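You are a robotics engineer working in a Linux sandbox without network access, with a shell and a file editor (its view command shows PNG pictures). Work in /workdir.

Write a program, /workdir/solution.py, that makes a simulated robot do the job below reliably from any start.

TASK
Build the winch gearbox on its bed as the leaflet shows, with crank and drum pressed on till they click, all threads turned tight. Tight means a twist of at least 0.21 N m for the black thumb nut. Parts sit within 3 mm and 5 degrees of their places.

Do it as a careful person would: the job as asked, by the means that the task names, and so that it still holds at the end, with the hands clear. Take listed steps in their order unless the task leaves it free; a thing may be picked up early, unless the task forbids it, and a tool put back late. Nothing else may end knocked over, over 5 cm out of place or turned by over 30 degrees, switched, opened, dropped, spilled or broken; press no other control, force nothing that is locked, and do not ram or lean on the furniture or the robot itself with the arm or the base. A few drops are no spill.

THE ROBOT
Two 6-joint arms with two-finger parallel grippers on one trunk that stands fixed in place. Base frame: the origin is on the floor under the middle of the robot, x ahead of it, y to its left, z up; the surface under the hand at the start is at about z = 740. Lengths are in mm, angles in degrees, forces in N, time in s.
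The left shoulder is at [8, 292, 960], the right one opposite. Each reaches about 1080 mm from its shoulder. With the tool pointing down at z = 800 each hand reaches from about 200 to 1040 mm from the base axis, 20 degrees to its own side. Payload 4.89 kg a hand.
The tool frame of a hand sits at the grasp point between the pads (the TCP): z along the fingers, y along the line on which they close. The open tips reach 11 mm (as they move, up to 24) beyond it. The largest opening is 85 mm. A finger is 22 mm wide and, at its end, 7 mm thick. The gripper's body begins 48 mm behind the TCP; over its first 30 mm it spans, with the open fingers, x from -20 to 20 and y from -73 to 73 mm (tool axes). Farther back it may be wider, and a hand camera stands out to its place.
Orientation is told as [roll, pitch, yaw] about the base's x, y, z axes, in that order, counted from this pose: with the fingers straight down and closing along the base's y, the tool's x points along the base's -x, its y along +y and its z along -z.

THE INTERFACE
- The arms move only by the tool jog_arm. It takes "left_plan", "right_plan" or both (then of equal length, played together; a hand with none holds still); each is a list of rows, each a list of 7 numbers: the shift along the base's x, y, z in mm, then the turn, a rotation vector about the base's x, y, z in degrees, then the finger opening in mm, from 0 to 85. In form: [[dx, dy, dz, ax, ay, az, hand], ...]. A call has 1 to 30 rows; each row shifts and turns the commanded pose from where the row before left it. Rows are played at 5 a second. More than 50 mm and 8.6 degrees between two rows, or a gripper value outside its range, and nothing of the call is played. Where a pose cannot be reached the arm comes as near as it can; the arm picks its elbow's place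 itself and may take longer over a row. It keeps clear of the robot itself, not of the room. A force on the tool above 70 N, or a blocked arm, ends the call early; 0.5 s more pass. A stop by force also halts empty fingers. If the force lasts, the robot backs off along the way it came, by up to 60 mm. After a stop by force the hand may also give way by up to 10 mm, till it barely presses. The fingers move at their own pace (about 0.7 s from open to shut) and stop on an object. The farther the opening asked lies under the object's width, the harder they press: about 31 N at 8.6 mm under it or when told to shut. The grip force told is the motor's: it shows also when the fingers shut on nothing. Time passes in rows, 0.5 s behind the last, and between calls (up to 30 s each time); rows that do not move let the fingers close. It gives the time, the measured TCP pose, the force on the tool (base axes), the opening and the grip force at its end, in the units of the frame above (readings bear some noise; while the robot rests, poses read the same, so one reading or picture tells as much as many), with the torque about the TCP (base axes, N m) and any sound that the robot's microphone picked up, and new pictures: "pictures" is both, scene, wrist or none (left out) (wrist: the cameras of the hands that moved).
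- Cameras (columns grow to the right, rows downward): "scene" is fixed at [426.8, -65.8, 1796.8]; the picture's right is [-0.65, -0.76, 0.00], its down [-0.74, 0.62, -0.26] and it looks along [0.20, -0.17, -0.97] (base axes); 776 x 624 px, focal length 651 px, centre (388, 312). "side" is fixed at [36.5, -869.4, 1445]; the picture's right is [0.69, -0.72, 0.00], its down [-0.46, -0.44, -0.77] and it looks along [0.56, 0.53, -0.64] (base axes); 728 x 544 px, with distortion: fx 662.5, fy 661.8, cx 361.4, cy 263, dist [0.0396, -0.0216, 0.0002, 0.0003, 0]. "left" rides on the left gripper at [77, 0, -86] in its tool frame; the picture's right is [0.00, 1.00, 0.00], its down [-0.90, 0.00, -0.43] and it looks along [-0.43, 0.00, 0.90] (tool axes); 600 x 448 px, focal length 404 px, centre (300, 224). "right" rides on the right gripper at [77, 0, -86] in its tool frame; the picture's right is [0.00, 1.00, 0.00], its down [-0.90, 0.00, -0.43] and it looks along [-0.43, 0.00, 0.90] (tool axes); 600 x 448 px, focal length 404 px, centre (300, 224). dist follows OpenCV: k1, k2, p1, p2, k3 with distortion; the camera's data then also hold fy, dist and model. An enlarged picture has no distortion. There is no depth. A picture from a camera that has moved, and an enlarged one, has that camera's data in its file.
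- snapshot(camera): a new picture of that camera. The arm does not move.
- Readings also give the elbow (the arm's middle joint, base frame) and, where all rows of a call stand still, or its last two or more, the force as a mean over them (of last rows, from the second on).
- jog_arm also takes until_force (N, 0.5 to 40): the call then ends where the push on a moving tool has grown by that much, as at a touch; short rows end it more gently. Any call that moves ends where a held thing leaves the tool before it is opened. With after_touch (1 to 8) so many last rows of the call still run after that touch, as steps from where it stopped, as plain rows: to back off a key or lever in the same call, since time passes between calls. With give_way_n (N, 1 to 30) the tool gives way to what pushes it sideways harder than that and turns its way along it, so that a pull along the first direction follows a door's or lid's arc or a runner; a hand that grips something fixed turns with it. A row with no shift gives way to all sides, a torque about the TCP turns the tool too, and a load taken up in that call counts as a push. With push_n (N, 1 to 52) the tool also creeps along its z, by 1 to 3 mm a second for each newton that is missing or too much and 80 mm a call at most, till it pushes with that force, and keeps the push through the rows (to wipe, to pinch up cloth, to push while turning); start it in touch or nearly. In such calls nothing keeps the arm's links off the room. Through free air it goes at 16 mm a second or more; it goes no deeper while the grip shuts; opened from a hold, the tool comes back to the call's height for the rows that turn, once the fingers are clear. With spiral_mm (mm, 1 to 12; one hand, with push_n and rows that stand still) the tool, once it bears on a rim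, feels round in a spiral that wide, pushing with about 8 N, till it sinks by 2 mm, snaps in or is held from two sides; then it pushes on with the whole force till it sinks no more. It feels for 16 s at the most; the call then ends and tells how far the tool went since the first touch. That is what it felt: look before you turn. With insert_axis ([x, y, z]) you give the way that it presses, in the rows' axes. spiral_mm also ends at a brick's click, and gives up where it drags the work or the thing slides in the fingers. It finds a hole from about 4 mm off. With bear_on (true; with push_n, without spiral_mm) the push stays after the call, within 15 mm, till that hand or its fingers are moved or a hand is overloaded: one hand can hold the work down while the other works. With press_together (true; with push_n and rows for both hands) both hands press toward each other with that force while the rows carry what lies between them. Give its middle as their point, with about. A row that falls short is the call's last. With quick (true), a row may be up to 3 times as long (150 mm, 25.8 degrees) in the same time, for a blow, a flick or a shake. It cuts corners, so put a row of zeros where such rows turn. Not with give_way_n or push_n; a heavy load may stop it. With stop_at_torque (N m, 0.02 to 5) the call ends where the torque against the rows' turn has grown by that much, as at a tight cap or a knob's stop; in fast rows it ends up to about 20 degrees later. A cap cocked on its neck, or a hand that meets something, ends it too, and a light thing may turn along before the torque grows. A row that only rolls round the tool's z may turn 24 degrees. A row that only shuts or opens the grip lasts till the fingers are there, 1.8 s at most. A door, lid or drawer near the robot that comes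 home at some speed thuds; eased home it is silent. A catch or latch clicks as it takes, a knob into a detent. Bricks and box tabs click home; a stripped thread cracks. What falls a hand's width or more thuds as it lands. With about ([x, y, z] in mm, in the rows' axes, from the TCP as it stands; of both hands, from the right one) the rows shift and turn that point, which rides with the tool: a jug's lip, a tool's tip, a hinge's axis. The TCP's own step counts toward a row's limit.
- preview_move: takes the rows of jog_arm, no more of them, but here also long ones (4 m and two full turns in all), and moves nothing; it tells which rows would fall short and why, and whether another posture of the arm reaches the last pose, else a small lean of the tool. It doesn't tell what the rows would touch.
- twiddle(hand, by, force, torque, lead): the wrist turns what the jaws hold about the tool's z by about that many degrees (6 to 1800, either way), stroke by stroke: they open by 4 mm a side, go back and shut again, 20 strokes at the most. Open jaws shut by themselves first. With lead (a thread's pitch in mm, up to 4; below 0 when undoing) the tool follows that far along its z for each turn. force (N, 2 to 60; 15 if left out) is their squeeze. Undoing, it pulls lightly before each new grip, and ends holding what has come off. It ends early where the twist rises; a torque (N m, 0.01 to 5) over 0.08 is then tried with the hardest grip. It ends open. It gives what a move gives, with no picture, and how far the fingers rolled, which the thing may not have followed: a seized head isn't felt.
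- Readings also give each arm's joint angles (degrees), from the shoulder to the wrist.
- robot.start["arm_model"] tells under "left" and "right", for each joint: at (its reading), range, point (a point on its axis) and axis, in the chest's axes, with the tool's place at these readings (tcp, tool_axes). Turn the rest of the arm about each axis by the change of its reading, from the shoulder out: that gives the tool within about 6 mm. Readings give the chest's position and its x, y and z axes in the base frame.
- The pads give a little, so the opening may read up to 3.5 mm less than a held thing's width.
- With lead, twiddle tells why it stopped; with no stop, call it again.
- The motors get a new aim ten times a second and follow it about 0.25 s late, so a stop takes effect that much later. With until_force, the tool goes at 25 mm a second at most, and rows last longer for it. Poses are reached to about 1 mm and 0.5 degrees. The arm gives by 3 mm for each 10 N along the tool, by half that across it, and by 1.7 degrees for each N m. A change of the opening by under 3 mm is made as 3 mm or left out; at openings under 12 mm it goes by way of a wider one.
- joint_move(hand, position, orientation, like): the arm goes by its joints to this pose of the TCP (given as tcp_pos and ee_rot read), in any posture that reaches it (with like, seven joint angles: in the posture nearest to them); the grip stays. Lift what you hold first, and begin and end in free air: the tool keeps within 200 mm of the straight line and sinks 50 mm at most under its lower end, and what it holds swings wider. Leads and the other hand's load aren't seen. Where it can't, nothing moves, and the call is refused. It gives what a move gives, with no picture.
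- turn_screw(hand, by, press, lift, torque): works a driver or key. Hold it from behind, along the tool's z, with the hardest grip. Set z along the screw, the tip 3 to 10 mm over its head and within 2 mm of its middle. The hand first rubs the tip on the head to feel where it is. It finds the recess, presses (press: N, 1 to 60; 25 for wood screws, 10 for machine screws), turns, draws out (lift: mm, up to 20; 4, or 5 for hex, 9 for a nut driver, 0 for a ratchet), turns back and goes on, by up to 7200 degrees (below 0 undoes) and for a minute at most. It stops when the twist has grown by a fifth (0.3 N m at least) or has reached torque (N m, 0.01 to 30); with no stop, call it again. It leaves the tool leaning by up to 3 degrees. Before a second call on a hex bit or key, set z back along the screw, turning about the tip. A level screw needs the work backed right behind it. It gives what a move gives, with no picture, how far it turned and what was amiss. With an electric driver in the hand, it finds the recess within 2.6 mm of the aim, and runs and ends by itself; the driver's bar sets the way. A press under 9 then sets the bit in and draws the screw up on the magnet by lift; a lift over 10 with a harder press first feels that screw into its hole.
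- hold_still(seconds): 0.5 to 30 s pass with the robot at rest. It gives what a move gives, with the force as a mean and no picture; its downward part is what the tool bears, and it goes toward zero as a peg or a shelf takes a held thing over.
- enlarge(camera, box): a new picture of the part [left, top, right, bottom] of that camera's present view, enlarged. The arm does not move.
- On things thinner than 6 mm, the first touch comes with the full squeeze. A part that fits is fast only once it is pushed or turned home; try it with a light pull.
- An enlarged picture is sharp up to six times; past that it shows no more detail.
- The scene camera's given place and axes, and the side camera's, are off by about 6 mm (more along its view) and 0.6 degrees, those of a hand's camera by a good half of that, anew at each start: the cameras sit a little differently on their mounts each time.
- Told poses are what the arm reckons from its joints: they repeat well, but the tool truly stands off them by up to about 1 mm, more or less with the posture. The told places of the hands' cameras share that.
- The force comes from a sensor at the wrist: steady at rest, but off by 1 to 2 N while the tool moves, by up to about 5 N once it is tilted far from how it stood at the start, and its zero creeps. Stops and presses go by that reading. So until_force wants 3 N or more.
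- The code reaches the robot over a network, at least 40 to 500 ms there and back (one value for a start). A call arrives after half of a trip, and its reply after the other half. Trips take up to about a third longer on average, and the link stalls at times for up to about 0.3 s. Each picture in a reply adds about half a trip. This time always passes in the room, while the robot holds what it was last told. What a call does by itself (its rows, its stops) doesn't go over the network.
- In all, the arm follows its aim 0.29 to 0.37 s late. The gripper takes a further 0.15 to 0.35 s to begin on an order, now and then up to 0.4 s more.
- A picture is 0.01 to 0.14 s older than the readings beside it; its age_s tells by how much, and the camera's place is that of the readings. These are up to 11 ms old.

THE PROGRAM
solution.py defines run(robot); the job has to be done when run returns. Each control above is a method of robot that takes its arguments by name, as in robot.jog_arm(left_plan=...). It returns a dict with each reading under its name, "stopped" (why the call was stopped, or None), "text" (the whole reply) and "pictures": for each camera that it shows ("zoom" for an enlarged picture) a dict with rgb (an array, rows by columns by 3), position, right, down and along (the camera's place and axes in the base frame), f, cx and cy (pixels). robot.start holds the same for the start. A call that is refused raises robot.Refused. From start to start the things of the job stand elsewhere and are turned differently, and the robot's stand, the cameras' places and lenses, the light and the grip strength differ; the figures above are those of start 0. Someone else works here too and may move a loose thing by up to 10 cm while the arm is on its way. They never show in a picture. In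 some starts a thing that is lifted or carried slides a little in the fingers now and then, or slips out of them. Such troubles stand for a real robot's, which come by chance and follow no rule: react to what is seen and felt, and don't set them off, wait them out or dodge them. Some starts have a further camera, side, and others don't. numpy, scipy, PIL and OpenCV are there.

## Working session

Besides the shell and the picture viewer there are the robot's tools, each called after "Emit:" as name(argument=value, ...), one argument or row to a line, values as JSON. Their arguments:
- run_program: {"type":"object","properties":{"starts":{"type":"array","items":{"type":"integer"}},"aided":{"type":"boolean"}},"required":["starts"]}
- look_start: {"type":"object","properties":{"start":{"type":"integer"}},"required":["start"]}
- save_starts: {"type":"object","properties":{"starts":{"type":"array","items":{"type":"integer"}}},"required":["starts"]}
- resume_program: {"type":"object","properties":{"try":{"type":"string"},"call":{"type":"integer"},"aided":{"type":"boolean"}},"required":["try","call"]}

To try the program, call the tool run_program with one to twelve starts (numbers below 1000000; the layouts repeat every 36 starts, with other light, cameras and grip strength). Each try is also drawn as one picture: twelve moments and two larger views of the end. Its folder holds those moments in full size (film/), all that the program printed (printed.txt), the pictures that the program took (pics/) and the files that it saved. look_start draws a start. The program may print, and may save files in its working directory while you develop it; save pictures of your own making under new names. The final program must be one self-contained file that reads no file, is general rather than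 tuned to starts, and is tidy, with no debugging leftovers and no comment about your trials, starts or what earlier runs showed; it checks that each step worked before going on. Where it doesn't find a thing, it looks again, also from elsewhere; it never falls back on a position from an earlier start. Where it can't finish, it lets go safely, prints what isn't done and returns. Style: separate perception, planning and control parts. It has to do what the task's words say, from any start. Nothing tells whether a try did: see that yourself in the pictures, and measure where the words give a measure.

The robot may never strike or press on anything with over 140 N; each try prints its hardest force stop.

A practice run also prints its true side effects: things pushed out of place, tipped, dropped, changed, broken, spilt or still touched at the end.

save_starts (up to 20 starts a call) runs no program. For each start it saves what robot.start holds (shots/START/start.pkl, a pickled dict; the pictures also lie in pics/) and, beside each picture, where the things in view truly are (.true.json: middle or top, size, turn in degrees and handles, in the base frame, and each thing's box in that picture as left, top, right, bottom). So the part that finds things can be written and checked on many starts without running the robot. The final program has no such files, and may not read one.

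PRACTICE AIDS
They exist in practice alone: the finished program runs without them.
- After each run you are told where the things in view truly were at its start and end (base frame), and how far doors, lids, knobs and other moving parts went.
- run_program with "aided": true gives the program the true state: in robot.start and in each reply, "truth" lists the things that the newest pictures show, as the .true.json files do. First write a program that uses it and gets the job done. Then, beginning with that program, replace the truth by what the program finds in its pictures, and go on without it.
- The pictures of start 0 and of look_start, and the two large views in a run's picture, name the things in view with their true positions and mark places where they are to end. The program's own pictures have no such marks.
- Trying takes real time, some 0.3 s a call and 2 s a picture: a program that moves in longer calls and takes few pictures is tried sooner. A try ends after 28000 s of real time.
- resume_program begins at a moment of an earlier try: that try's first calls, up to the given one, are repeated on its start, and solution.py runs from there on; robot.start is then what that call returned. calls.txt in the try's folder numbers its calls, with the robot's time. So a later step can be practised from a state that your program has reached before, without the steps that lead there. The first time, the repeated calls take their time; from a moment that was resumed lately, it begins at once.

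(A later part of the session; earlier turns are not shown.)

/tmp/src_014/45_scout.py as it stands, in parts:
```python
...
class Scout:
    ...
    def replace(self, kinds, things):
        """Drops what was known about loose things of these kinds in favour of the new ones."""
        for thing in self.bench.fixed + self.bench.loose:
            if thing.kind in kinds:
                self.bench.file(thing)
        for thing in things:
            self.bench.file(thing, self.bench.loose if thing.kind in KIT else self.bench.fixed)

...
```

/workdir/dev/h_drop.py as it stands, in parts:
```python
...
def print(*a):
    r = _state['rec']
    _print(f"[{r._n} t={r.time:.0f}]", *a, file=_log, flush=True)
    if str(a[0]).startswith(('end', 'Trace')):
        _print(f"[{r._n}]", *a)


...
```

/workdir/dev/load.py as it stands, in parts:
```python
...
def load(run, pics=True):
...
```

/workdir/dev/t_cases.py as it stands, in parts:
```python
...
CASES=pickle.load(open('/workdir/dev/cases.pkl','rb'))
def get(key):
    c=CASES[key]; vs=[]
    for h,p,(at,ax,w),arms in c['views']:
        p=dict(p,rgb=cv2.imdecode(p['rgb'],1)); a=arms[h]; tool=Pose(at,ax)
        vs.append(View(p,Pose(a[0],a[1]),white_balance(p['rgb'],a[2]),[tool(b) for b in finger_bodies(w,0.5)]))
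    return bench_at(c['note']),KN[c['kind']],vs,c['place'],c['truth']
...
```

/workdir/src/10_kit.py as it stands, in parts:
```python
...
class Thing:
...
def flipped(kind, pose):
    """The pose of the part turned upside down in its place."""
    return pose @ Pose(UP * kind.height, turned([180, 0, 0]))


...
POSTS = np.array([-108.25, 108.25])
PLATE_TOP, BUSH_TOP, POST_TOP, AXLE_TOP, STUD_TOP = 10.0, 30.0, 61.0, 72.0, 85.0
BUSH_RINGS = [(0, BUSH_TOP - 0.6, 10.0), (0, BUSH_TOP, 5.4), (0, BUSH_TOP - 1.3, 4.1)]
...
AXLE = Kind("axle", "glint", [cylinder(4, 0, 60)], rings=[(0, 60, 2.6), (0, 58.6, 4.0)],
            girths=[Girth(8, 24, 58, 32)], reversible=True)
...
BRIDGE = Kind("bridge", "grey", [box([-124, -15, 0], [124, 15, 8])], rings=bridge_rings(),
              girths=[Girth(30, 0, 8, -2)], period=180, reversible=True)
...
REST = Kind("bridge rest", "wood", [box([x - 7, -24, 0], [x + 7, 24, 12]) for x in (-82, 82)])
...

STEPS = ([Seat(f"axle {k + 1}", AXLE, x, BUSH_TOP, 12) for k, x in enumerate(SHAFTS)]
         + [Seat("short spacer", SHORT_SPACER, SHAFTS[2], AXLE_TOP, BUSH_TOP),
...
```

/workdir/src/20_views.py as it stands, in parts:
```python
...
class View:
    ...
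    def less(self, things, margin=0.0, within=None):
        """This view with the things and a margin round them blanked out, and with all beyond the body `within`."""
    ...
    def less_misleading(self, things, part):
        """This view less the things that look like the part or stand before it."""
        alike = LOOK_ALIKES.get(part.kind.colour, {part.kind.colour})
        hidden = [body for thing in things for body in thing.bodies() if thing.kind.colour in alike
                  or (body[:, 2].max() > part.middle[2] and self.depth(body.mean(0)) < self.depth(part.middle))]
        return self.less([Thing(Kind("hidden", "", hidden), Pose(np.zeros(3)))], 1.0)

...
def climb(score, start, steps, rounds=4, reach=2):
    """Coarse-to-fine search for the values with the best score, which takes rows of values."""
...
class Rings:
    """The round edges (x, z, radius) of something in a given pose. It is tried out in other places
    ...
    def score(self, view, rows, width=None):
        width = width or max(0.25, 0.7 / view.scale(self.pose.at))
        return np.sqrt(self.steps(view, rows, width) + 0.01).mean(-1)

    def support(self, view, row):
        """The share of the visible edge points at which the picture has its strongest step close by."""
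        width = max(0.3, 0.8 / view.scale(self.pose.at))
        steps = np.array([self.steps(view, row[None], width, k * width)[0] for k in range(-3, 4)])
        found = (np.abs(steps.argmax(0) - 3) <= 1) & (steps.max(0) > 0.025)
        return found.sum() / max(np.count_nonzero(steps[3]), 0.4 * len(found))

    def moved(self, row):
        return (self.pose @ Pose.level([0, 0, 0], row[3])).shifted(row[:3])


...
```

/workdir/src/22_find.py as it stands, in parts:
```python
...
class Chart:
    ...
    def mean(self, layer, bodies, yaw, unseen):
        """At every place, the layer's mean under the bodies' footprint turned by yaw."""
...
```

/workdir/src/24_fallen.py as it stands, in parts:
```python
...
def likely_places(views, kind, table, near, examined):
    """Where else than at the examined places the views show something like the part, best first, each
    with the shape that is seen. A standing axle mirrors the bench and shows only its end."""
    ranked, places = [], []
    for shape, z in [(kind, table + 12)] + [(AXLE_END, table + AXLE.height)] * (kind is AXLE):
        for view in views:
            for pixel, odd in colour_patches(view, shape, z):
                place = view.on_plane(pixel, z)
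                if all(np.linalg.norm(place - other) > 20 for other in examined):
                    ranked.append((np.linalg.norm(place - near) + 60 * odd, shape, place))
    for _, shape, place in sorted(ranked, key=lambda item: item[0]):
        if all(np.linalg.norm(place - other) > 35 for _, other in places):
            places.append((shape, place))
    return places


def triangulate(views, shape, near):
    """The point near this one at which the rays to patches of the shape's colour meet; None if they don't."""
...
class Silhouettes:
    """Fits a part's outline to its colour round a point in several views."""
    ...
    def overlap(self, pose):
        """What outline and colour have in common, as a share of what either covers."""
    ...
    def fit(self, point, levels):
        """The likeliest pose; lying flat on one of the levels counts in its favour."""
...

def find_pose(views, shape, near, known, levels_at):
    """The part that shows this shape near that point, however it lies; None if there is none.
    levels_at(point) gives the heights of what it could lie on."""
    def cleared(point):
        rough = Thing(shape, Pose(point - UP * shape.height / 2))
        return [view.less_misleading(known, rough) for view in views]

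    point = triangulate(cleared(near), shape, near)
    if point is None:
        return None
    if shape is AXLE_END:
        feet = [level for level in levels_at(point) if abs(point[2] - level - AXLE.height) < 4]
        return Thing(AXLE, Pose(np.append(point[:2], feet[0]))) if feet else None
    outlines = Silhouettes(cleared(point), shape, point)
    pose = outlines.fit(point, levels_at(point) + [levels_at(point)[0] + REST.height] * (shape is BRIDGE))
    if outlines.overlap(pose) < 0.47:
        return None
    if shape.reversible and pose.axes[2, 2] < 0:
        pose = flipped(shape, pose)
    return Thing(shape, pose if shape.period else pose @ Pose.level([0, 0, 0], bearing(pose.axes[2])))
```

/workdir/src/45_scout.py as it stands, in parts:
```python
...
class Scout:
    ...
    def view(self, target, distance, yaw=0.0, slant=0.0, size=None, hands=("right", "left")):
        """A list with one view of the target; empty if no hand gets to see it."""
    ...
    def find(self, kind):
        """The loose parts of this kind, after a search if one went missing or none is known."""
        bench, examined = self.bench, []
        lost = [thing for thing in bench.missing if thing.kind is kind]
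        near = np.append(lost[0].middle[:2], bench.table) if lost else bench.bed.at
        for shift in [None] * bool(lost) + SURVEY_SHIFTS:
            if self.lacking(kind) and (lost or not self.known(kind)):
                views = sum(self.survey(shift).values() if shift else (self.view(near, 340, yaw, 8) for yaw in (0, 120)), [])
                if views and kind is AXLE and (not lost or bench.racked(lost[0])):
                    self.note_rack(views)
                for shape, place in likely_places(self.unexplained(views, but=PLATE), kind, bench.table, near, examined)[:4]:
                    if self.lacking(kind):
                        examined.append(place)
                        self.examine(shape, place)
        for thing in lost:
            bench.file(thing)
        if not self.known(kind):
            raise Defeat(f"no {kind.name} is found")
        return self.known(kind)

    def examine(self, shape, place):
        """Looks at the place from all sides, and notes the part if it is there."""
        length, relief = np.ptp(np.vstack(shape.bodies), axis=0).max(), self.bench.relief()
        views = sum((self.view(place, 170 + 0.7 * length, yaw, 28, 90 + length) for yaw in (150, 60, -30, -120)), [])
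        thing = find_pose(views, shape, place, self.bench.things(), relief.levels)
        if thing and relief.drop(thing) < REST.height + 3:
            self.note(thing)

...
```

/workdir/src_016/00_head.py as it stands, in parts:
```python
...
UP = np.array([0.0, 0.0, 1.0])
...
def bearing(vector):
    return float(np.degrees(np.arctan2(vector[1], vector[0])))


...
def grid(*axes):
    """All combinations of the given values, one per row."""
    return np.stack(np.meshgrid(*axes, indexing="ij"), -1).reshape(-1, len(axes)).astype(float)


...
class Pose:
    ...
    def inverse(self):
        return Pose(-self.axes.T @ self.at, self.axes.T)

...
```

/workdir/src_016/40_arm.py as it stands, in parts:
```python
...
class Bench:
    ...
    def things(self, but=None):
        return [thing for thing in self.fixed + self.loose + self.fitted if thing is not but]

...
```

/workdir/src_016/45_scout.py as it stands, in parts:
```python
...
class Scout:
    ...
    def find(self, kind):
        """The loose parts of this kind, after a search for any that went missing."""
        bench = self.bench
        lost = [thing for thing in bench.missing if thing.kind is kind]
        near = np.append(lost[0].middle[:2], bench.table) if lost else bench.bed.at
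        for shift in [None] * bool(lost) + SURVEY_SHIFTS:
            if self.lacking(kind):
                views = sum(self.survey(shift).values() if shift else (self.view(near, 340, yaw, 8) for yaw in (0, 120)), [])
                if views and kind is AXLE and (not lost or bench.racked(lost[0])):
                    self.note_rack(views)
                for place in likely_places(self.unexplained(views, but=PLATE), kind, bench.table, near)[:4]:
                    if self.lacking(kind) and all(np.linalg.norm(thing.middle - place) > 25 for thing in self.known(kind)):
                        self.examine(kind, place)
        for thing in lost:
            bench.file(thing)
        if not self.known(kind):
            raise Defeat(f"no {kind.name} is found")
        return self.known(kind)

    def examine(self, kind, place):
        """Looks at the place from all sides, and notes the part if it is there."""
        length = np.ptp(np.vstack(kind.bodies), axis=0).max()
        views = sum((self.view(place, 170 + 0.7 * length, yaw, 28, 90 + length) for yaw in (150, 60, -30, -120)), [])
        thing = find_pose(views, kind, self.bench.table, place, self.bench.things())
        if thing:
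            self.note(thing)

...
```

```bash
cd /workdir/dev && cat t_cases.py t_show.py mkcases.py t_rec.py show.py load.py replay.py
```

```text
from replay import *
CASES=pickle.load(open('/workdir/dev/cases.pkl','rb'))
def get(key):
    c=CASES[key]; vs=[]
    for h,p,(at,ax,w),arms in c['views']:
        p=dict(p,rgb=cv2.imdecode(p['rgb'],1)); a=arms[h]; tool=Pose(at,ax)
        vs.append(View(p,Pose(a[0],a[1]),white_balance(p['rgb'],a[2]),[tool(b) for b in finger_bodies(w,0.5)]))
    return bench_at(c['note']),KN[c['kind']],vs,c['place'],c['truth']
def judge(key):
    b,kind,vs,place,tr=get(key); t0=time.process_time(); t=find_pose(vs,AXLE_END if place[2]>778 else kind,place,b.things(),b.relief().levels); dt=time.process_time()-t0
    if not tr: return (None if t is None else f'{key} FALSE {kind.name} {b.bed.inverse()(t.middle).round()} {t.tilt:.0f}'),dt
    head=f"{key} {kind.name} {b.bed.inverse()(tr['centre']).round()} tilt {tr['tilt']}"
    if t is None: return head+' MISSED',dt
    pts=np.vstack(kind.bodies); mid=t.pose((pts.min(0)+pts.max(0))/2); e=mid-tr['centre']; tt=min(tr['tilt'],180-tr['tilt']) if kind.reversible else tr['tilt']
    return (None if np.linalg.norm(e)<3.5 and abs(t.tilt-tt)<8 else head+f' OFF {e.round()} {t.tilt:.0f}'),dt
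if __name__=='__main__':
    from multiprocessing import Pool
    keys=[k for k,v in CASES.items() if len(sys.argv)<2 or any(a in v['kind'] or a in k for a in sys.argv[1:])]
    cv2.setNumThreads(1)
    res=Pool(2).map(judge,keys,1)
    for m,_ in res:
        if m: print(m)
    print(len(keys),'cases,',sum(bool(CASES[k]['truth']) for k in keys),'with truth,',sum(bool(m) for m,_ in res),'bad; cpu',np.round([np.mean([d for _,d in res]),max(d for _,d in res)],1))
from t_cases import *
ims=[]
for key in sys.argv[1:]:
    b,kind,vs,place,tr=get(key)
    for v in vs: ims.append(draw(v,[],text=key[4:],size=380))
    ims+= [ims[-1]*0]*(4-len(vs))
sheet(ims,4)
from t_exam import *
import os
out=pickle.load(open('cases.pkl','rb')) if os.path.exists('cases.pkl') else {}
for d in sorted(sum([glob.glob('/workdir/runs/'+a+'*') for a in sys.argv[1:]],[])):
    run=d.split('/')[-1]; R=run_of(run); seen=[]; empt=0
    for g in groups(R):
        if len(g)<2: continue
        b,kind,vs,place,tr=case(run,g)
        key=(kind.name,)+(tuple(np.round(tr['centre'])) if tr else tuple(np.round(place/40)))
        if seen.count(key)>=(2 if tr else 1) or (not tr and empt>=6): continue
        seen.append(key); empt+=not tr
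        out[f'{run}:{g[0]}']=dict(note=R[g[0]][4],kind=kind.name,place=place,truth=tr,views=[(R[n][2]['camera'],dict(R[n][3]['pictures']['zoom'],rgb=cv2.imencode('.jpg',R[n][3]['pictures']['zoom']['rgb'],[1,97,cv2.IMWRITE_JPEG_SAMPLING_FACTOR, cv2.IMWRITE_JPEG_SAMPLING_FACTOR_444])[1]),(lambda t:(t[0].at,t[0].axes,t[1]))(tool_at(R,n,R[n][2]['camera'])),R[n][4]['arms']) for n in g])
pickle.dump(out,open('cases.pkl','wb')); print(len(out),Counter((v['kind'],bool(v['truth'])) for v in out.values()))
from replay import *
import re
from itertools import groupby
def short(m): return m.replace('there is no way to take it','noway').replace('it is no longer where it was seen','gone').replace('the fingers did not close on it','empty').replace('the fingers met something on the way down','met').replace('it does not go on to its seat','stuck').replace('it is not on its seat','notseat')
for d in sorted(sum([glob.glob('/workdir/runs/'+a+'*') for a in sys.argv[1:]],[])):
    run=d.split('/')[-1]; R=load(run,False); print('==',run)
    L=[(int(m[1]),m[2]) for m in (re.match(r'\[(\d+) t=\d+\] (.*)',l) for l in open(d+'/log.txt')) if m]
    for i,(n,msg) in enumerate(L):
        if 'injected' in msg or 'left the tool' in msg or 'slipped' in msg:
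            note=R[n-1][4] if R[n-1][4]['held'] else R[n][4]
            if not note['held']: print(' ',n,msg[:90]); continue
            h,kn,at,ax=note['held']; kind=KN[kn]; bed=Pose(*note['bed']); p=bed.inverse()@(tool_at(R,n,h)[0]@Pose(at,ax))
            rest=[]
            for n2,m2 in L[i+1:]:
                rest.append(short(m2.split(': ',1)[-1])[:32] if not m2.startswith('done') else 'DONE')
                if m2.startswith('done'): break
            ex=[k for k in pics(R,'examine') if n<k<=n2][:4]; tr=None; est=''
            if ex:
                b=bench_at(R[ex[-1]][4]); b2=bench_at(R[min(ex[-1]+1,len(R)-1)][4]); new=[t for t in b2.loose+b2.missing if t.kind is kind and not any(np.allclose(t.pose.at,u.pose.at) for u in b.loose+b.missing+b.fitted)]
                est=[(bed.inverse()(t.middle).round().astype(int).tolist(),round(t.tilt)) for t in new]
            b=bench_at(R[n][4])
            for k in pics(R):
                if k>n and not tr:
                    T=[t for t in truth_at(R,k,kind) if all(np.linalg.norm(u.middle-t['centre'])>12 for u in b.loose+b.fitted if u.kind is kind) and t['foot_top_z'][1]-t['foot_top_z'][0]!=12]
                    if T: tr=(bed.inverse()(T[0]['centre']).round().astype(int).tolist(),T[0]['tilt'])
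            print(f" {n} {kn[:12]:12} from{p.at.round().astype(int).tolist()} true{tr} est{est} ->",' '.join(f'{k}x{len(list(g))}' for k,g in groupby(rest)).replace('x1 ',' ')[:150])
import sys; sys.path.insert(0,'/workdir/dev')
from load import *
run=sys.argv[1]; a=int(sys.argv[2]) if len(sys.argv)>2 else 0; b=int(sys.argv[3]) if len(sys.argv)>3 else 10**6
for n,name,given,r,note in load(run,False):
    if a<=n<=b:
        h='left' if ('left_plan' in given or given.get('camera')=='left' or given.get('hand')=='left') else 'right'
        st='>'.join(s for s in note.get('stack',[]) if s not in('run','build','fit','call','jog','follow','bring'))[-24:]
        if name=='enlarge':
            if len(sys.argv)>4: print(n,st,[(t['centre'],t['yaw'],t['tilt']) for t in r.get('truth') or [] if sys.argv[4] in t['name']])
            continue
        plan=np.array(given.get(h+'_plan',[[0]*7]))
        o=' '.join(f'{k[:6]}={v}' for k,v in given.items() if not k.endswith('_plan') and k not in('camera','hand','insert_axis','box','about'))
        f=lambda v,d=1:' '.join(f'{x:.{d}f}' for x in v)
        stop=(r.get('stopped') or '').replace('the force on the tool changed by as much as was asked','touch').replace('; the commanded pose is now the measured one','').replace('stopped in row','row').replace(' (right hand)','')
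        print(n,h[0],st,f"{len(plan)}r[{f(plan[:,:6].sum(0),0)}]{plan[-1,6]:.0f}",o,'->',f(r[h+'_tcp_pos']),'|',f(r[h+'_ee_rot'],0),'w',r.get(h+'_width'),'F',f(r[h+'_ft_force'],0),stop[:70],r.get('heard') or '')
import pickle, cv2, glob, sys, numpy as np
np.set_printoptions(precision=2, suppress=True, linewidth=170)
def core():
    ns = {'__name__': 'core'}
    import types
    m = types.ModuleType('core'); sys.modules['core'] = m
    for f in sorted(glob.glob('/workdir/src/*.py')):
        exec(compile(open(f).read(), f, 'exec'), m.__dict__)
    return m
def load(run, pics=True):
    f = open((glob.glob(f'/workdir/runs/{run}/rec.pkl') or glob.glob(f'/workdir/runs/{run}*/rec.pkl'))[0], 'rb'); out = []
    while True:
        try: x = pickle.load(f)
        except Exception: break
        if pics:
            for p in x[3]['pictures'].values(): p['rgb'] = cv2.imdecode(p['rgb'], 1)
        while len(out) < x[0]: out.append((len(out), 'refused') + out[-1][2:])
        out.append(x)
    return out
def sheet(ims, cols, name='/workdir/dev/t.png', scale=1.0):
    ims = [cv2.resize(i, None, fx=scale, fy=scale, interpolation=cv2.INTER_AREA) for i in ims]
    h = max(i.shape[0] for i in ims); w = max(i.shape[1] for i in ims)
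    ims = [np.pad(i, ((0, h - i.shape[0]), (0, w - i.shape[1]), (0, 0))) for i in ims]
    while len(ims) % cols: ims.append(ims[0] * 0)
    cv2.imwrite(name, np.vstack([np.hstack(ims[i:i + cols]) for i in range(0, len(ims), cols)])[..., ::-1])
from layouts import *
KN={k.name:k for k in list(KIT)+[RACK,REST,LEAFLET]}
def bench_at(note):
    b=Bench(bed=Pose(*note['bed'])); old=not any(x[0]=='screw' for x in note['fixed']); bed=iter([k for k in BED if not(old and k.name=='screw')])
    for name in ('fixed','loose','fitted','missing'):
        for kn,col,bodies,at,ax in note[name]:
            k=KN.get(kn) or (Kind(kn,col,bodies) if bodies else next(bed))
            getattr(b,name).append(Thing(k,Pose(at,ax)))
    if old and len(b.fixed)>1: b.fixed+=[Thing(k,b.bed) for k in BED if k.name=='screw']
    return b
def reading_before(R,n):
    while R[n][1]=='enlarge': n-=1
    return R[n][3]
def tool_at(R,n,h):
    r=reading_before(R,n); return tool_pose(np.append(r[h+'_tcp_pos'],r[h+'_ee_rot'])), r[h+'_width']
def view_at(R,n):
    _,name,g,r,note=R[n]; h=g['camera']; p=r['pictures']['zoom']
    if p['rgb'].ndim<3: p['rgb']=cv2.imdecode(p['rgb'],1)
    tool,w=tool_at(R,n,h); a=note['arms'][h]
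    return View(p,Pose(a[0],a[1]),white_balance(p['rgb'],a[2]),[tool(b) for b in finger_bodies(w,0.5)])
def draw(v,things=(),rings=True,text='',size=None):
    im=v.picture['rgb'].copy()
    for t,col in things:
        if t.kind.rings and rings:
            for p in v.project(Rings(t.kind.rings,t.pose).placed(np.zeros((1,4)),0)[0]): cv2.circle(im,(int(p[0]*16),int(p[1]*16)),14,col,-1,cv2.LINE_AA,4)
        else:
            for cnt in cv2.findContours(v.outline(t.bodies()),cv2.RETR_LIST,cv2.CHAIN_APPROX_NONE)[0]: cv2.polylines(im,[cnt],True,col,1)
    if size: im=cv2.resize(im,None,fx=size/im.shape[1],fy=size/im.shape[1],interpolation=cv2.INTER_AREA)
    cv2.putText(im,text,(4,16),0,0.55,(255,255,0),2)
    return im
def truth_at(R,n,kind=None):
    return [t for t in R[n][3].get('truth') or [] if kind is None or K.get(t['name']) is kind]
def pics(R,key=''): return [n for n,name,g,r,note in R if name=='enlarge' and key in '>'.join(note['stack'])]
```

```bash
cd /workdir/dev && python3 t_show.py 017_start21:91 017_start27:117 017_start30:88 017_start31:218 2>&1 | tail
```

```text
(no output)
```

View /workdir/dev/t.png

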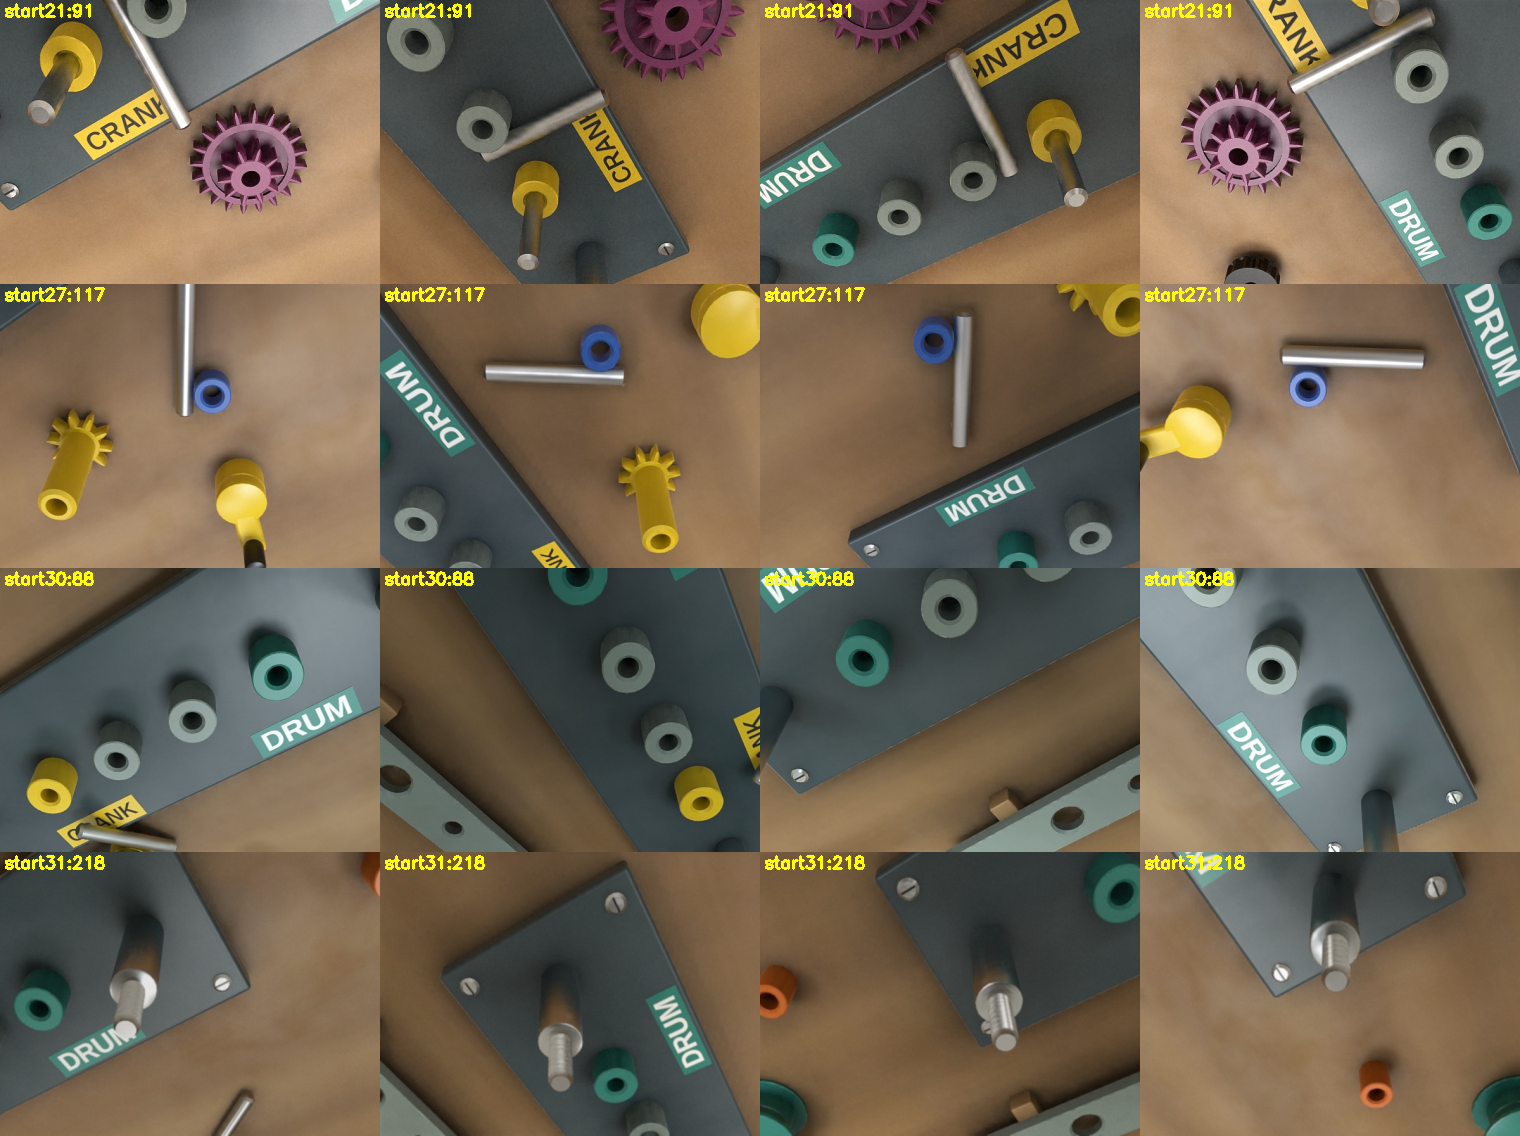

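```bash
cd /workdir/dev && python3 t_show.py 017_start23:156 017_start23:355 017_start23:346 017_start30:79 017_start31:241 2>&1 | tail; python3 t_cases.py axle
```

```text
016_start1:124 FALSE axle [-34.   3.  34.] 90
016_start2:87 FALSE axle [-150.  297.   81.] 89
017_start21:91 FALSE axle [-39. -32.  40.] 0
017_start21:123 FALSE axle [-34. -18.  14.] 90
017_start23:156 axle [-47. -28.  42.] tilt 0 MISSED
017_start23:303 axle [-47. -28.  42.] tilt 0 OFF [22.  6. 18.] 0
017_start23:346 axle [-46. -19.  16.] tilt 90 MISSED
017_start23:355 axle [ 18. -50.  30.] tilt 0 MISSED
017_start23:389 axle [ 18. -50.  30.] tilt 0 MISSED
017_start27:117 FALSE axle [  38. -122.   30.] 0
017_start27:131 FALSE axle [  39. -129.   30.] 0
017_start27:140 FALSE axle [ 40. -87.   4.] 90
017_start28:78 FALSE axle [-124.  -25.   19.] 87
017_start28:113 FALSE axle [-65. -84.   4.] 90
017_start28:146 FALSE axle [ -81. -225.    4.] 90
017_start30:79 axle [-51. -50.  14.] tilt 110 MISSED
017_start30:88 FALSE axle [-25.  10.  60.] 0
017_start30:102 axle [-51. -50.  14.] tilt 110 MISSED
017_start30:143 FALSE axle [130.   1.  40.] 0
017_start31:218 FALSE axle [116. -30.  40.] 0
017_start31:241 axle [  80. -123.    4.] tilt 90 MISSED
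017_start9:206 axle [-278.   12.   35.] tilt 0 OFF [-0. -1. -5.] 0
86 cases, 38 with truth, 22 bad; cpu [0.6 1.4]
```

View /workdir/dev/t.png

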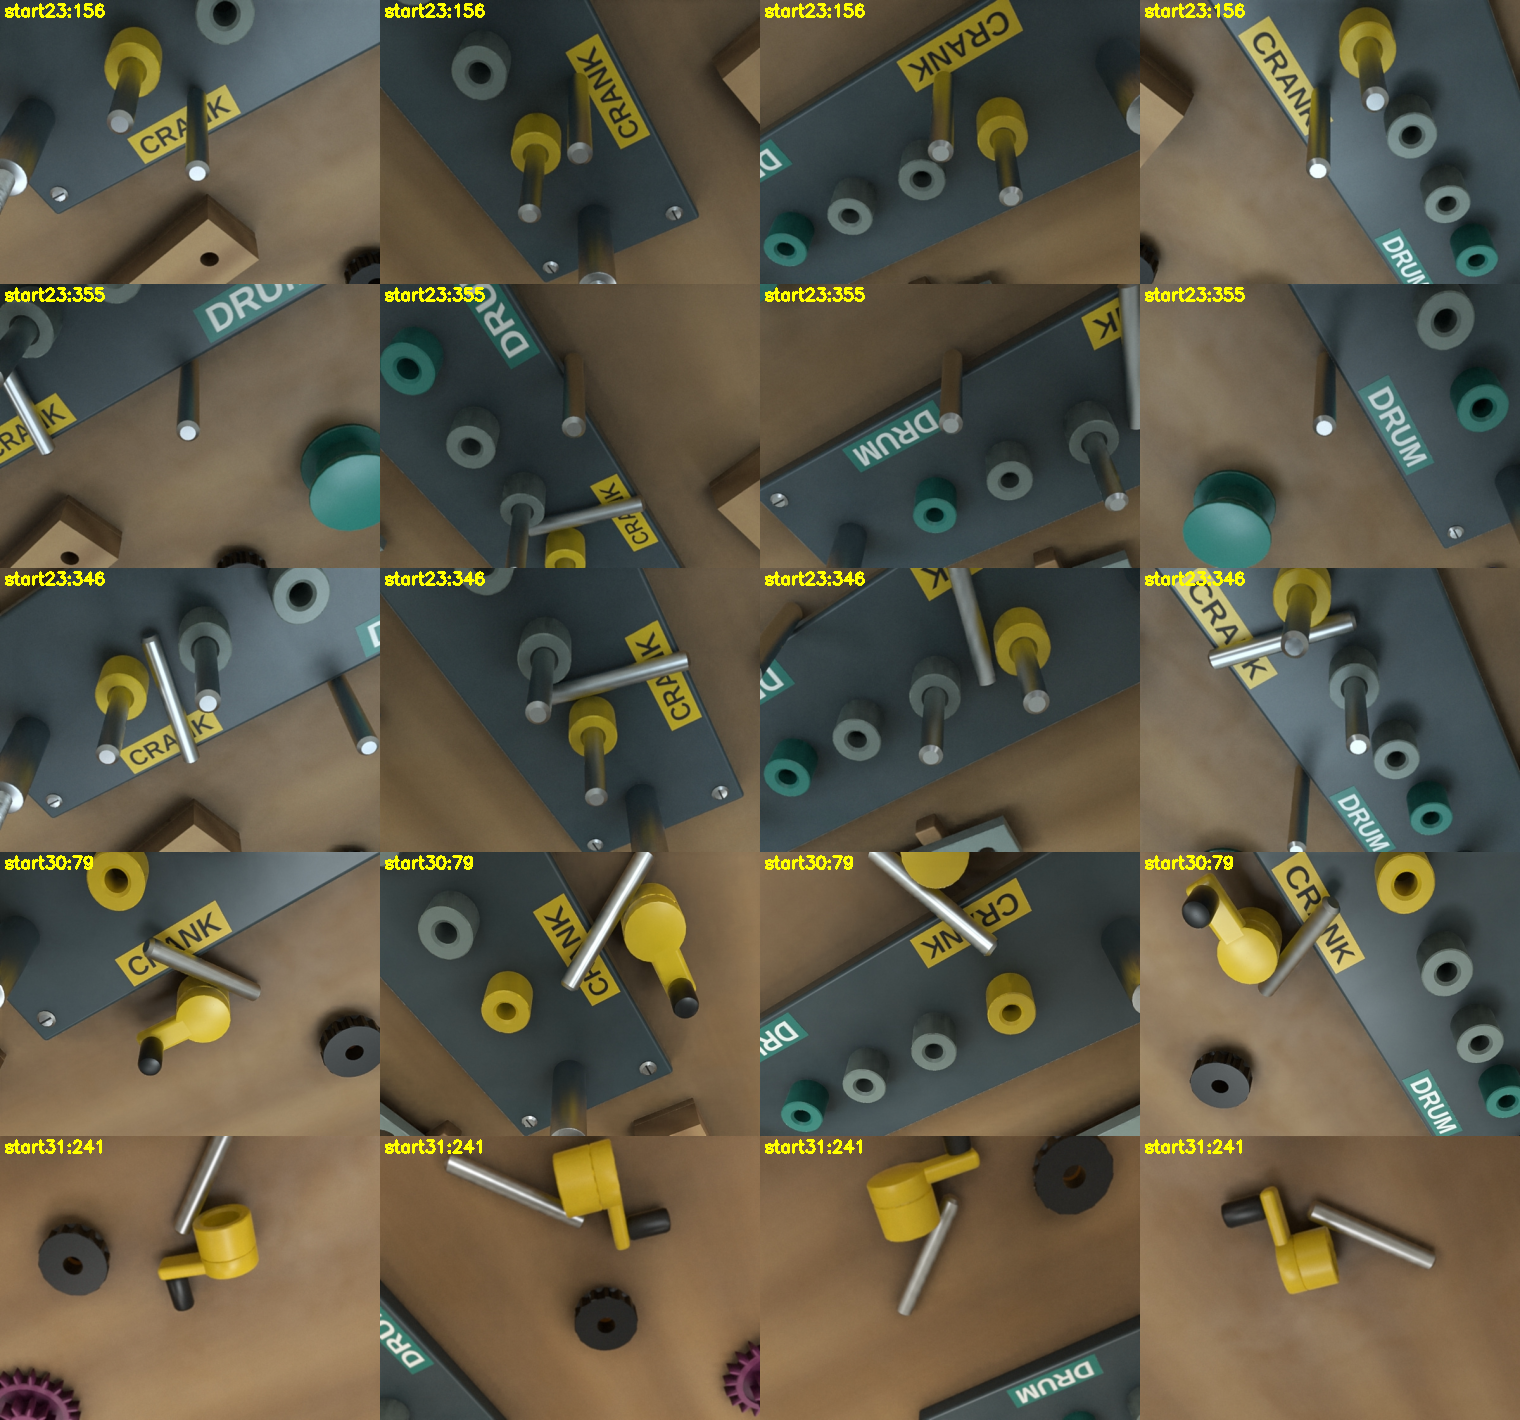

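```bash
cd /workdir/dev && python3 - <<'E'
from t_cases import *
import json
for k,c in CASES.items():
    t=c['truth']
    if t:
        p=Pose(*c['note']['bed']).inverse()(t['centre'])
        if abs(p[0])<137 and abs(p[1])<43 and t['foot_top_z'][0]<760: print(k,c['kind'],p.round(),t['tilt'],t['foot_top_z'])
f=glob.glob('/workdir/shots/0/pics/*scene.true.json')[0]
j=json.load(open(f))
for t in (j if isinstance(j,list) else j.get('things',j)):
    if 'bed' in t['name'] or 'rack' in t['name']: print(t)
E
cat t_exam.py layouts.py | head -80
```

```text
016_start1:297 axle [-35.  -7.  16.] 90 [751.0, 762.0]
016_start1:352 axle [-35.  -7.  16.] 90 [751.0, 762.0]
016_start19:123 short spacer [-9. 35. 17.] 0 [752.0, 762.0]
016_start19:467 thumb nut [-126.  -27.   19.] 180 [752.0, 766.0]
016_start19:638 thumb nut [-126.  -27.   19.] 180 [752.0, 766.0]
016_start3:129 short spacer [ 34. -39.  19.] 90 [749.0, 770.0]
016_start3:213 long spacer [79. 22. 22.] 0 [752.0, 772.0]
017_start22:216 crank pinion [-77.  17.  39.] 0 [752.0, 807.0]
017_start22:257 double gear [-20. -25.  38.] 49 [747.0, 810.0]
017_start23:156 axle [-47. -28.  42.] 0 [752.0, 812.0]
017_start23:303 axle [-47. -28.  42.] 0 [752.0, 812.0]
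017_start23:346 axle [-46. -19.  16.] 90 [751.0, 761.0]
017_start23:364 axle [-46. -19.  16.] 90 [751.0, 761.0]
017_start9:136 axle [-29.  40.  16.] 90 [751.0, 762.0]
from replay import *
_R={}
def run_of(run):
    if run not in _R: _R.clear(); _R[run]=load(run,False)
    return _R[run]
def groups(R):
    ex=pics(R,'examine'); out=[]
    for n in ex:
        if out and len(out[-1])<4 and n-out[-1][-1]<6: out[-1].append(n)
        else: out.append([n])
    return out
def aimed(vs):
    A=0;B=0
    for v in vs:
        r=v.on_plane(np.array(v.shape[::-1])/2,740)-v.camera.at; P=np.eye(3)-np.outer(r,r)/(r@r); A=A+P; B=B+P@v.camera.at
    p=np.linalg.solve(A+1e-6*np.eye(3),B); z=800 if p[2]>778 else 752
    return np.mean([v.on_plane(np.array(v.shape[::-1])/2,z) for v in vs],0)
def case(run,g):
    R=run_of(run); b=bench_at(R[g[0]][4]); kind=STEPS[len(STEPS)-R[g[0]][4]['to_do']].kind; vs=[view_at(R,n) for n in g]
    place=aimed(vs)
    T=[t for n in g for t in truth_at(R,n,kind) if t['foot_top_z'][1]-t['foot_top_z'][0]!=12 and all(np.linalg.norm(u.middle-t['centre'])>12 for u in b.loose+b.fitted if u.kind is kind)]
    tr=min(T,key=lambda t:np.linalg.norm(t['centre']-place)) if T else None
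    return b,kind,vs,place,(tr if tr and np.linalg.norm(tr['centre']-place)<60 else None)
if __name__=='__main__':
    ims=[]
    for a in sys.argv[1:]:
        run,n=a.split(':'); R=run_of(run); g=[g for g in groups(R) if g[0]>int(n)][0]
        b,kind,vs,place,tr=case(run,g); t=find_pose(vs,kind,place,b.things(),b.relief().levels)
        print(a,g,tr and (tr['centre'],tr['tilt']),t and (t.middle,round(t.tilt)))
        for v in vs[:3]:
            ims.append(draw(v,[(t,(255,0,0))] if t else [],rings=False,text=a[4:],size=300))
        for v in vs[:2]:
            v2=v.less_misleading(b.things(),Thing(kind,Pose(place-UP*kind.height/2)))
            ims.append(cv2.resize(np.uint8(np.dstack([v.colour(kind.colour)*255,v.colour(kind.colour)*v2.clear*255,(1-v2.clear)*120])),(300,224)))
    sheet(ims,5)
import sys; sys.path.insert(0,'/workdir/dev')
from load import *
c=core(); globals().update({k:v for k,v in c.__dict__.items() if not k.startswith('__')})
import json,time
K = {'steel axle': AXLE, 'short spacer': SHORT_SPACER, 'long spacer': LONG_SPACER, 'crank pinion': PINION, 'double gear': DOUBLE_GEAR, 'drum gear': DRUM_GEAR, 'bearing bridge': BRIDGE, 'black thumb nut': NUT, 'hand crank': CRANK, 'string drum': DRUM}
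def truth_of(s):
    T=[]
    for f in glob.glob(f'/workdir/shots/{s}/pics/*.true.json'):
        for t in json.load(open(f))['things']:
            if not any(u['name']==t['name'] and u['centre']==t['centre'] for u in T): T.append(t)
    return T
def layout(s):
    start=pickle.load(open(f'/workdir/shots/{s}/start.pkl','rb'))
    p=start['pictures']['scene']
    v=View(p,Pose(np.zeros(3)),white_balance(p['rgb'],np.ones(3)),[])
    bed=find_bed([v],740)
    return bed, v
if __name__=='__main__':
    out={}
    for s in range(36):
        bed,v=layout(s)
        if bed is None: print(s,None); continue
        L=find_leaflets([v],bed)
        print(s,bed.at,round(bed.yaw),[(l.pose.at-bed.at,round(l.pose.yaw)) for l in L])
        out[s]=(bed.at,bed.yaw,[(l.pose.at,l.pose.yaw) for l in L])
    pickle.dump(out,open('/workdir/dev/beds.pkl','wb'))
```

```bash
cd /workdir && cp -r src src_017 && python3 - <<'E'
import re
def sub(f,a,b,n=1):
    s=open('src/'+f).read(); assert s.count(a)>=1,(f,a); open('src/'+f,'w').write(s.replace(a,b))
sub('10_kit.py','PLATE_TOP, BUSH_TOP, POST_TOP, AXLE_TOP, STUD_TOP = 10.0,','PLATE_TOP, BUSH_TOP, POST_TOP, AXLE_TOP, STUD_TOP = 12.0,')
sub('10_kit.py','AXLE, x, BUSH_TOP, 12)','AXLE, x, BUSH_TOP, PLATE_TOP)')
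s=open('src/24_fallen.py').read()
i=s.index('def find_pose(')
s=s[:i]+'''def find_standing_axle(views, near, table, known):
    """An axle that stands on the bench or on the bed's plate near that point, by the edges of its end."""
    views = [view.less([thing for thing in known if thing.kind.colour in ("steel", "glint")], 1.0) for view in views]
    rows = grid(np.arange(-30, 30.1), np.arange(-30, 30.1), [0], [0])
    for level in (table, table + PLATE_TOP):
        edges = Rings(AXLE.rings, Pose(np.append(near[:2], level)))
        row = rows[np.argmax(sum(edges.score(view, rows, 0.8) for view in views))]
        row = climb(lambda rows: sum(edges.score(view, rows) for view in views), row, [0.4, 0.4, 0, 0], rounds=2)
        if np.mean([edges.support(view, row) for view in views]) > 0.5:
            return Thing(AXLE, edges.moved(row))
    return None


def find_pose(views, kind, near, known, levels_at):
    """The part of this kind near that point, however it lies; None if there is none.
    levels_at(point) gives the heights of what it could lie on, the bench first."""
    def cleared(point):
        rough = Thing(kind, Pose(point - UP * kind.height / 2))
        return [view.less_misleading(known, rough) for view in views]

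    table = levels_at(near)[0]
    standing_axle = kind is AXLE and find_standing_axle(views, near, table, known)
    if standing_axle:
        return standing_axle
    near = np.append(near[:2], table + 12)
    point = triangulate(cleared(near), kind, near)
    if point is None:
        return None
    outlines = Silhouettes(cleared(point), kind, point)
    pose = outlines.fit(point, levels_at(point) + [table + REST.height] * (kind is BRIDGE))
    if outlines.overlap(pose) < 0.47:
        return None
    if kind.reversible and pose.axes[2, 2] < 0:
        pose = flipped(kind, pose)
    return Thing(kind, pose if kind.period else pose @ Pose.level([0, 0, 0], bearing(pose.axes[2])))
'''
open('src/24_fallen.py','w').write(s)
sub('24_fallen.py','''    """Where else than at the examined places the views show something like the part, best first, each
    with the shape that is seen. A standing axle mirrors the bench and shows only its end."""''','''    """Where else than at the examined places the views show something like the part, best first.
    A standing axle mirrors the bench and shows only its end."""''')
sub('24_fallen.py','''                    ranked.append((np.linalg.norm(place - near) + 60 * odd, shape, place))
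    for _, shape, place in sorted(ranked, key=lambda item: item[0]):
        if all(np.linalg.norm(place - other) > 35 for _, other in places):
            places.append((shape, place))''','''                    ranked.append((np.linalg.norm(place - near) + 60 * odd, place))
    for _, place in sorted(ranked, key=lambda item: item[0]):
        if all(np.linalg.norm(place - other) > 35 for other in places):
            places.append(place)''')
sub('45_scout.py','''                for shape, place in likely_places''','''                for place in likely_places''')
sub('45_scout.py','self.examine(shape, place)','self.examine(kind, place)')
sub('45_scout.py','def examine(self, shape, place)','def examine(self, kind, place)')
sub('45_scout.py','np.vstack(shape.bodies), axis=0','np.vstack(kind.bodies), axis=0')
sub('45_scout.py','find_pose(views, shape, place','find_pose(views, kind, place')
E
cd dev && sed -i 's/AXLE_END if place\[2\]>778 else kind/kind/' t_cases.py && python3 t_cases.py axle; python3 - <<'E'
from t_cases import *
for key,c in CASES.items():
    if c['kind']!='axle': continue
    b,kind,vs,near,tr=get(key); table=b.table
    views = [view.less([thing for thing in b.things() if thing.kind.colour in ("steel", "glint")], 1.0) for view in vs]
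    rows = grid(np.arange(-30, 30.1), np.arange(-30, 30.1), [0], [0]); out=[]
    for level in (table, table + PLATE_TOP):
        edges = Rings(AXLE.rings, Pose(np.append(near[:2], level)))
        row = rows[np.argmax(sum(edges.score(view, rows, 0.8) for view in views))]
        row = climb(lambda rows: sum(edges.score(view, rows) for view in views), row, [0.4, 0.4, 0, 0], rounds=2)
        out.append(np.array([edges.support(view, row) for view in views]))
    if max(o.mean() for o in out)>0.36 or (tr and tr['tilt']<10): print(key,tr and (tr['tilt'],tr['foot_top_z']),*out)
E
```

```text
016_start1:124 FALSE axle [-34.   3.  34.] 90
016_start2:87 FALSE axle [-150.  297.   81.] 89
017_start21:91 FALSE axle [-34. -16.  16.] 90
017_start21:105 FALSE axle [-34. -16.  16.] 90
017_start21:123 FALSE axle [-34. -18.  16.] 90
017_start23:303 axle [-47. -28.  42.] tilt 0 MISSED
017_start27:117 FALSE axle [ 41. -87.   4.] 90
017_start27:131 FALSE axle [ 41. -87.   4.] 90
017_start27:140 FALSE axle [ 40. -86.   4.] 90
017_start28:78 FALSE axle [-124.  -24.   16.] 90
017_start28:113 FALSE axle [-65. -84.   4.] 90
017_start28:146 FALSE axle [ -81. -225.    4.] 90
017_start30:176 FALSE axle [-51. -52.  14.] 63
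017_start31:209 FALSE axle [  80. -124.    4.] 90
017_start9:206 axle [-278.   12.   35.] tilt 0 MISSED
86 cases, 38 with truth, 15 bad; cpu [1.5 2.9]
016_start1:142 None [0.19 0.28 0.46 0.54] [0.08 0.38 0.15 0.39]
017_start23:156 (0, [752.0, 812.0]) [0.72 0.22 0.32 0.04] [0.83 0.82 0.88 0.78]
017_start23:303 (0, [752.0, 812.0]) [0.4  0.1  0.51 0.  ] [0.5  0.01 0.11 0.35]
017_start23:355 (0, [740.0, 800.0]) [0.78 0.9  0.81 0.76] [0.25 0.31 0.28 0.42]
017_start23:389 (0, [740.0, 800.0]) [0.74 0.82 0.76 0.72] [0.15 0.25 0.25 0.53]
017_start9:206 (0, [745.0, 805.0]) [0.36 0.24 0.28 0.76] [0.03 0.26 0.07 0.53]
```

```bash
cd /workdir && head -30 runs/017_start27/log.txt; python3 dev/show.py 017_start27 140 175 | cut -c1-210; echo; head -30 runs/017_start31/log.txt
```

```text
[70 t=149] done: axle 1
[77 t=163] axle 2: injected drop
[103 t=225] done: axle 2
[110 t=241] axle 3: injected drop
[125 t=275] axle 3: it is no longer where it was seen
[151 t=336] axle 3: the fingers met something on the way down
[168 t=373] axle 3: the fingers met something on the way down
[185 t=410] axle 3: the fingers met something on the way down
[202 t=447] axle 3: the fingers met something on the way down
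[219 t=485] axle 3: the fingers met something on the way down
[236 t=523] axle 3: the fingers met something on the way down
[253 t=560] axle 3: the fingers met something on the way down
[270 t=598] axle 3: the fingers met something on the way down
[287 t=636] axle 3: the fingers met something on the way down
[304 t=673] axle 3: the fingers met something on the way down
[304 t=673] gave up on the axle 3. Not done: axle 3, axle 4, short spacer, long spacer, crank pinion, first double gear, second double gear, drum gear, bridge, thumb nut 1, thumb nut 2, drum, crank
[305 t=677] end, 13 to do, cpu 58, t 677
141 r view>send>travel>jog_arm 15r[-3 -1 -1 -0 0 -90]85  -> 651.4 -296.9 876.9 | 0 -15 60 w 85.1 F 1 -0 0  
143 r view>send>travel>jog_arm 16r[-1 3 -1 -0 -0 -90]85  -> 649.8 -293.1 875.9 | 0 -15 -30 w 85.1 F 1 -0 0  
145 r view>send>travel>jog_arm 15r[4 1 0 0 0 -90]85  -> 654.8 -293.3 875.6 | -0 -15 -120 w 85.1 F -0 -0 -1  
147 r pick>send>travel>jog_arm 20r[45 -28 -44 39 10 90]30  -> 699.4 -320.9 832.5 | 0 30 -30 w 30.0 F -2 -1 -1  
149 r pick>jog_arm 5r[-15 8 -31 0 0 0]30  -> 684.3 -312.6 801.2 | 0 30 -30 w 30.0 F -1 -1 -1  
150 r pick>feel>jog_arm 13r[-17 10 -34 -0 0 0]30 until_=8.0 -> 672.4 -305.3 775.6 | -0 30 -30 w 30.0 F -1 -1 -1 row 13: touch; the commanded pose now lies on the row's line, as far a 
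151 r pick>back_off>jog_arm 7r[32 -19 65 0 0 0]30  -> 704.0 -323.8 840.6 | -0 30 -30 w 30.0 F -1 -0 -1  
152 r view>send>travel>jog_arm 10r[-35 33 144 -6 -24 30]85  -> 669.0 -290.8 983.8 | -0 5 -0 w 85.1 F -0 -1 -1  
154 r view>send>travel>jog_arm 20r[-34 20 1 0 0 120]85  -> 635.0 -271.9 983.9 | 0 5 120 w 85.1 F 0 -1 -0  
156 r view>send>travel>jog_arm 9r[20 -24 -108 14 14 30]85  -> 654.9 -296.3 875.7 | 0 -15 150 w 85.1 F -1 -0 0  
158 r view>send>travel>jog_arm 15r[-3 -1 0 -0 -0 -90]85  -> 651.5 -297.6 875.8 | 0 -15 60 w 85.1 F 1 -1 0  
160 r view>send>travel>jog_arm 16r[-1 4 0 0 -0 -90]85  -> 650.8 -293.4 875.8 | 0 -15 -30 w 85.1 F 1 -0 0  
162 r view>send>travel>jog_arm 15r[3 1 0 -0 -0 -90]85  -> 653.7 -292.0 875.9 | -0 -16 -120 w 85.1 F -1 -1 -1  
164 r pick>send>travel>jog_arm 20r[46 -29 -44 40 11 90]30  -> 699.0 -320.5 832.4 | 0 30 -30 w 30.0 F -1 -1 -1  
166 r pick>jog_arm 5r[-15 9 -31 -0 -0 0]30  -> 684.1 -312.2 801.5 | 0 30 -29 w 30.0 F -1 -1 -1  
167 r pick>feel>jog_arm 13r[-17 10 -35 -0 0 -0]30 until_=8.0 -> 671.6 -305.0 775.5 | -0 30 -30 w 30.0 F -1 -1 0 row 13: touch; the commanded pose now lies on the row's line, as far a 
168 r pick>back_off>jog_arm 7r[32 -18 65 0 0 0]30  -> 703.8 -323.1 841.0 | -0 30 -30 w 30.0 F -1 -1 -2  
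169 r view>send>travel>jog_arm 10r[-35 33 143 -6 -24 30]85  -> 668.6 -290.2 984.0 | 0 5 -0 w 84.7 F 0 -1 -1  
171 r view>send>travel>jog_arm 20r[-34 19 0 -0 -0 120]85  -> 634.9 -270.7 984.1 | -0 5 120 w 84.7 F 0 -1 -0  
173 r view>send>travel>jog_arm 9r[20 -25 -108 14 14 30]85  -> 655.0 -295.9 875.9 | -0 -16 150 w 84.7 F -1 -0 -0  
175 r view>send>travel>jog_arm 15r[-3 -1 0 -0 0 -90]85  -> 651.7 -297.0 876.3 | 0 -15 60 w 84.7 F 1 -0 0  

[70 t=149] done: axle 1
[77 t=164] axle 2: injected drop
[93 t=201] axle 2: it is no longer where it was seen
[118 t=261] done: axle 2
[126 t=279] axle 3: injected drop
[165 t=383] done: axle 3
[171 t=397] axle 4: stopped in row 14 (right hand): the held thing left the tool; the commanded pose is now the measured one
[193 t=452] axle 4: injected drop
[226 t=526] axle 4: it is no longer where it was seen
[267 t=634] axle 4: it is no longer where it was seen
[290 t=686] axle 4: it is no longer where it was seen
[322 t=762] axle 4: it is no longer where it was seen
[391 t=918] axle 4: it is no longer where it was seen
[432 t=1022] axle 4: it is no longer where it was seen
[455 t=1078] axle 4: it is no longer where it was seen
[526 t=1246] axle 4: it is no longer where it was seen
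[567 t=1357] axle 4: it is no longer where it was seen
[590 t=1418] axle 4: it is no longer where it was seen
[590 t=1418] gave up on the axle 4. Not done: axle 4, short spacer, long spacer, crank pinion, first double gear, second double gear, drum gear, bridge, thumb nut 1, thumb nut 2, drum, crank
[591 t=1422] end, 12 to do, cpu 124, t 1422
```

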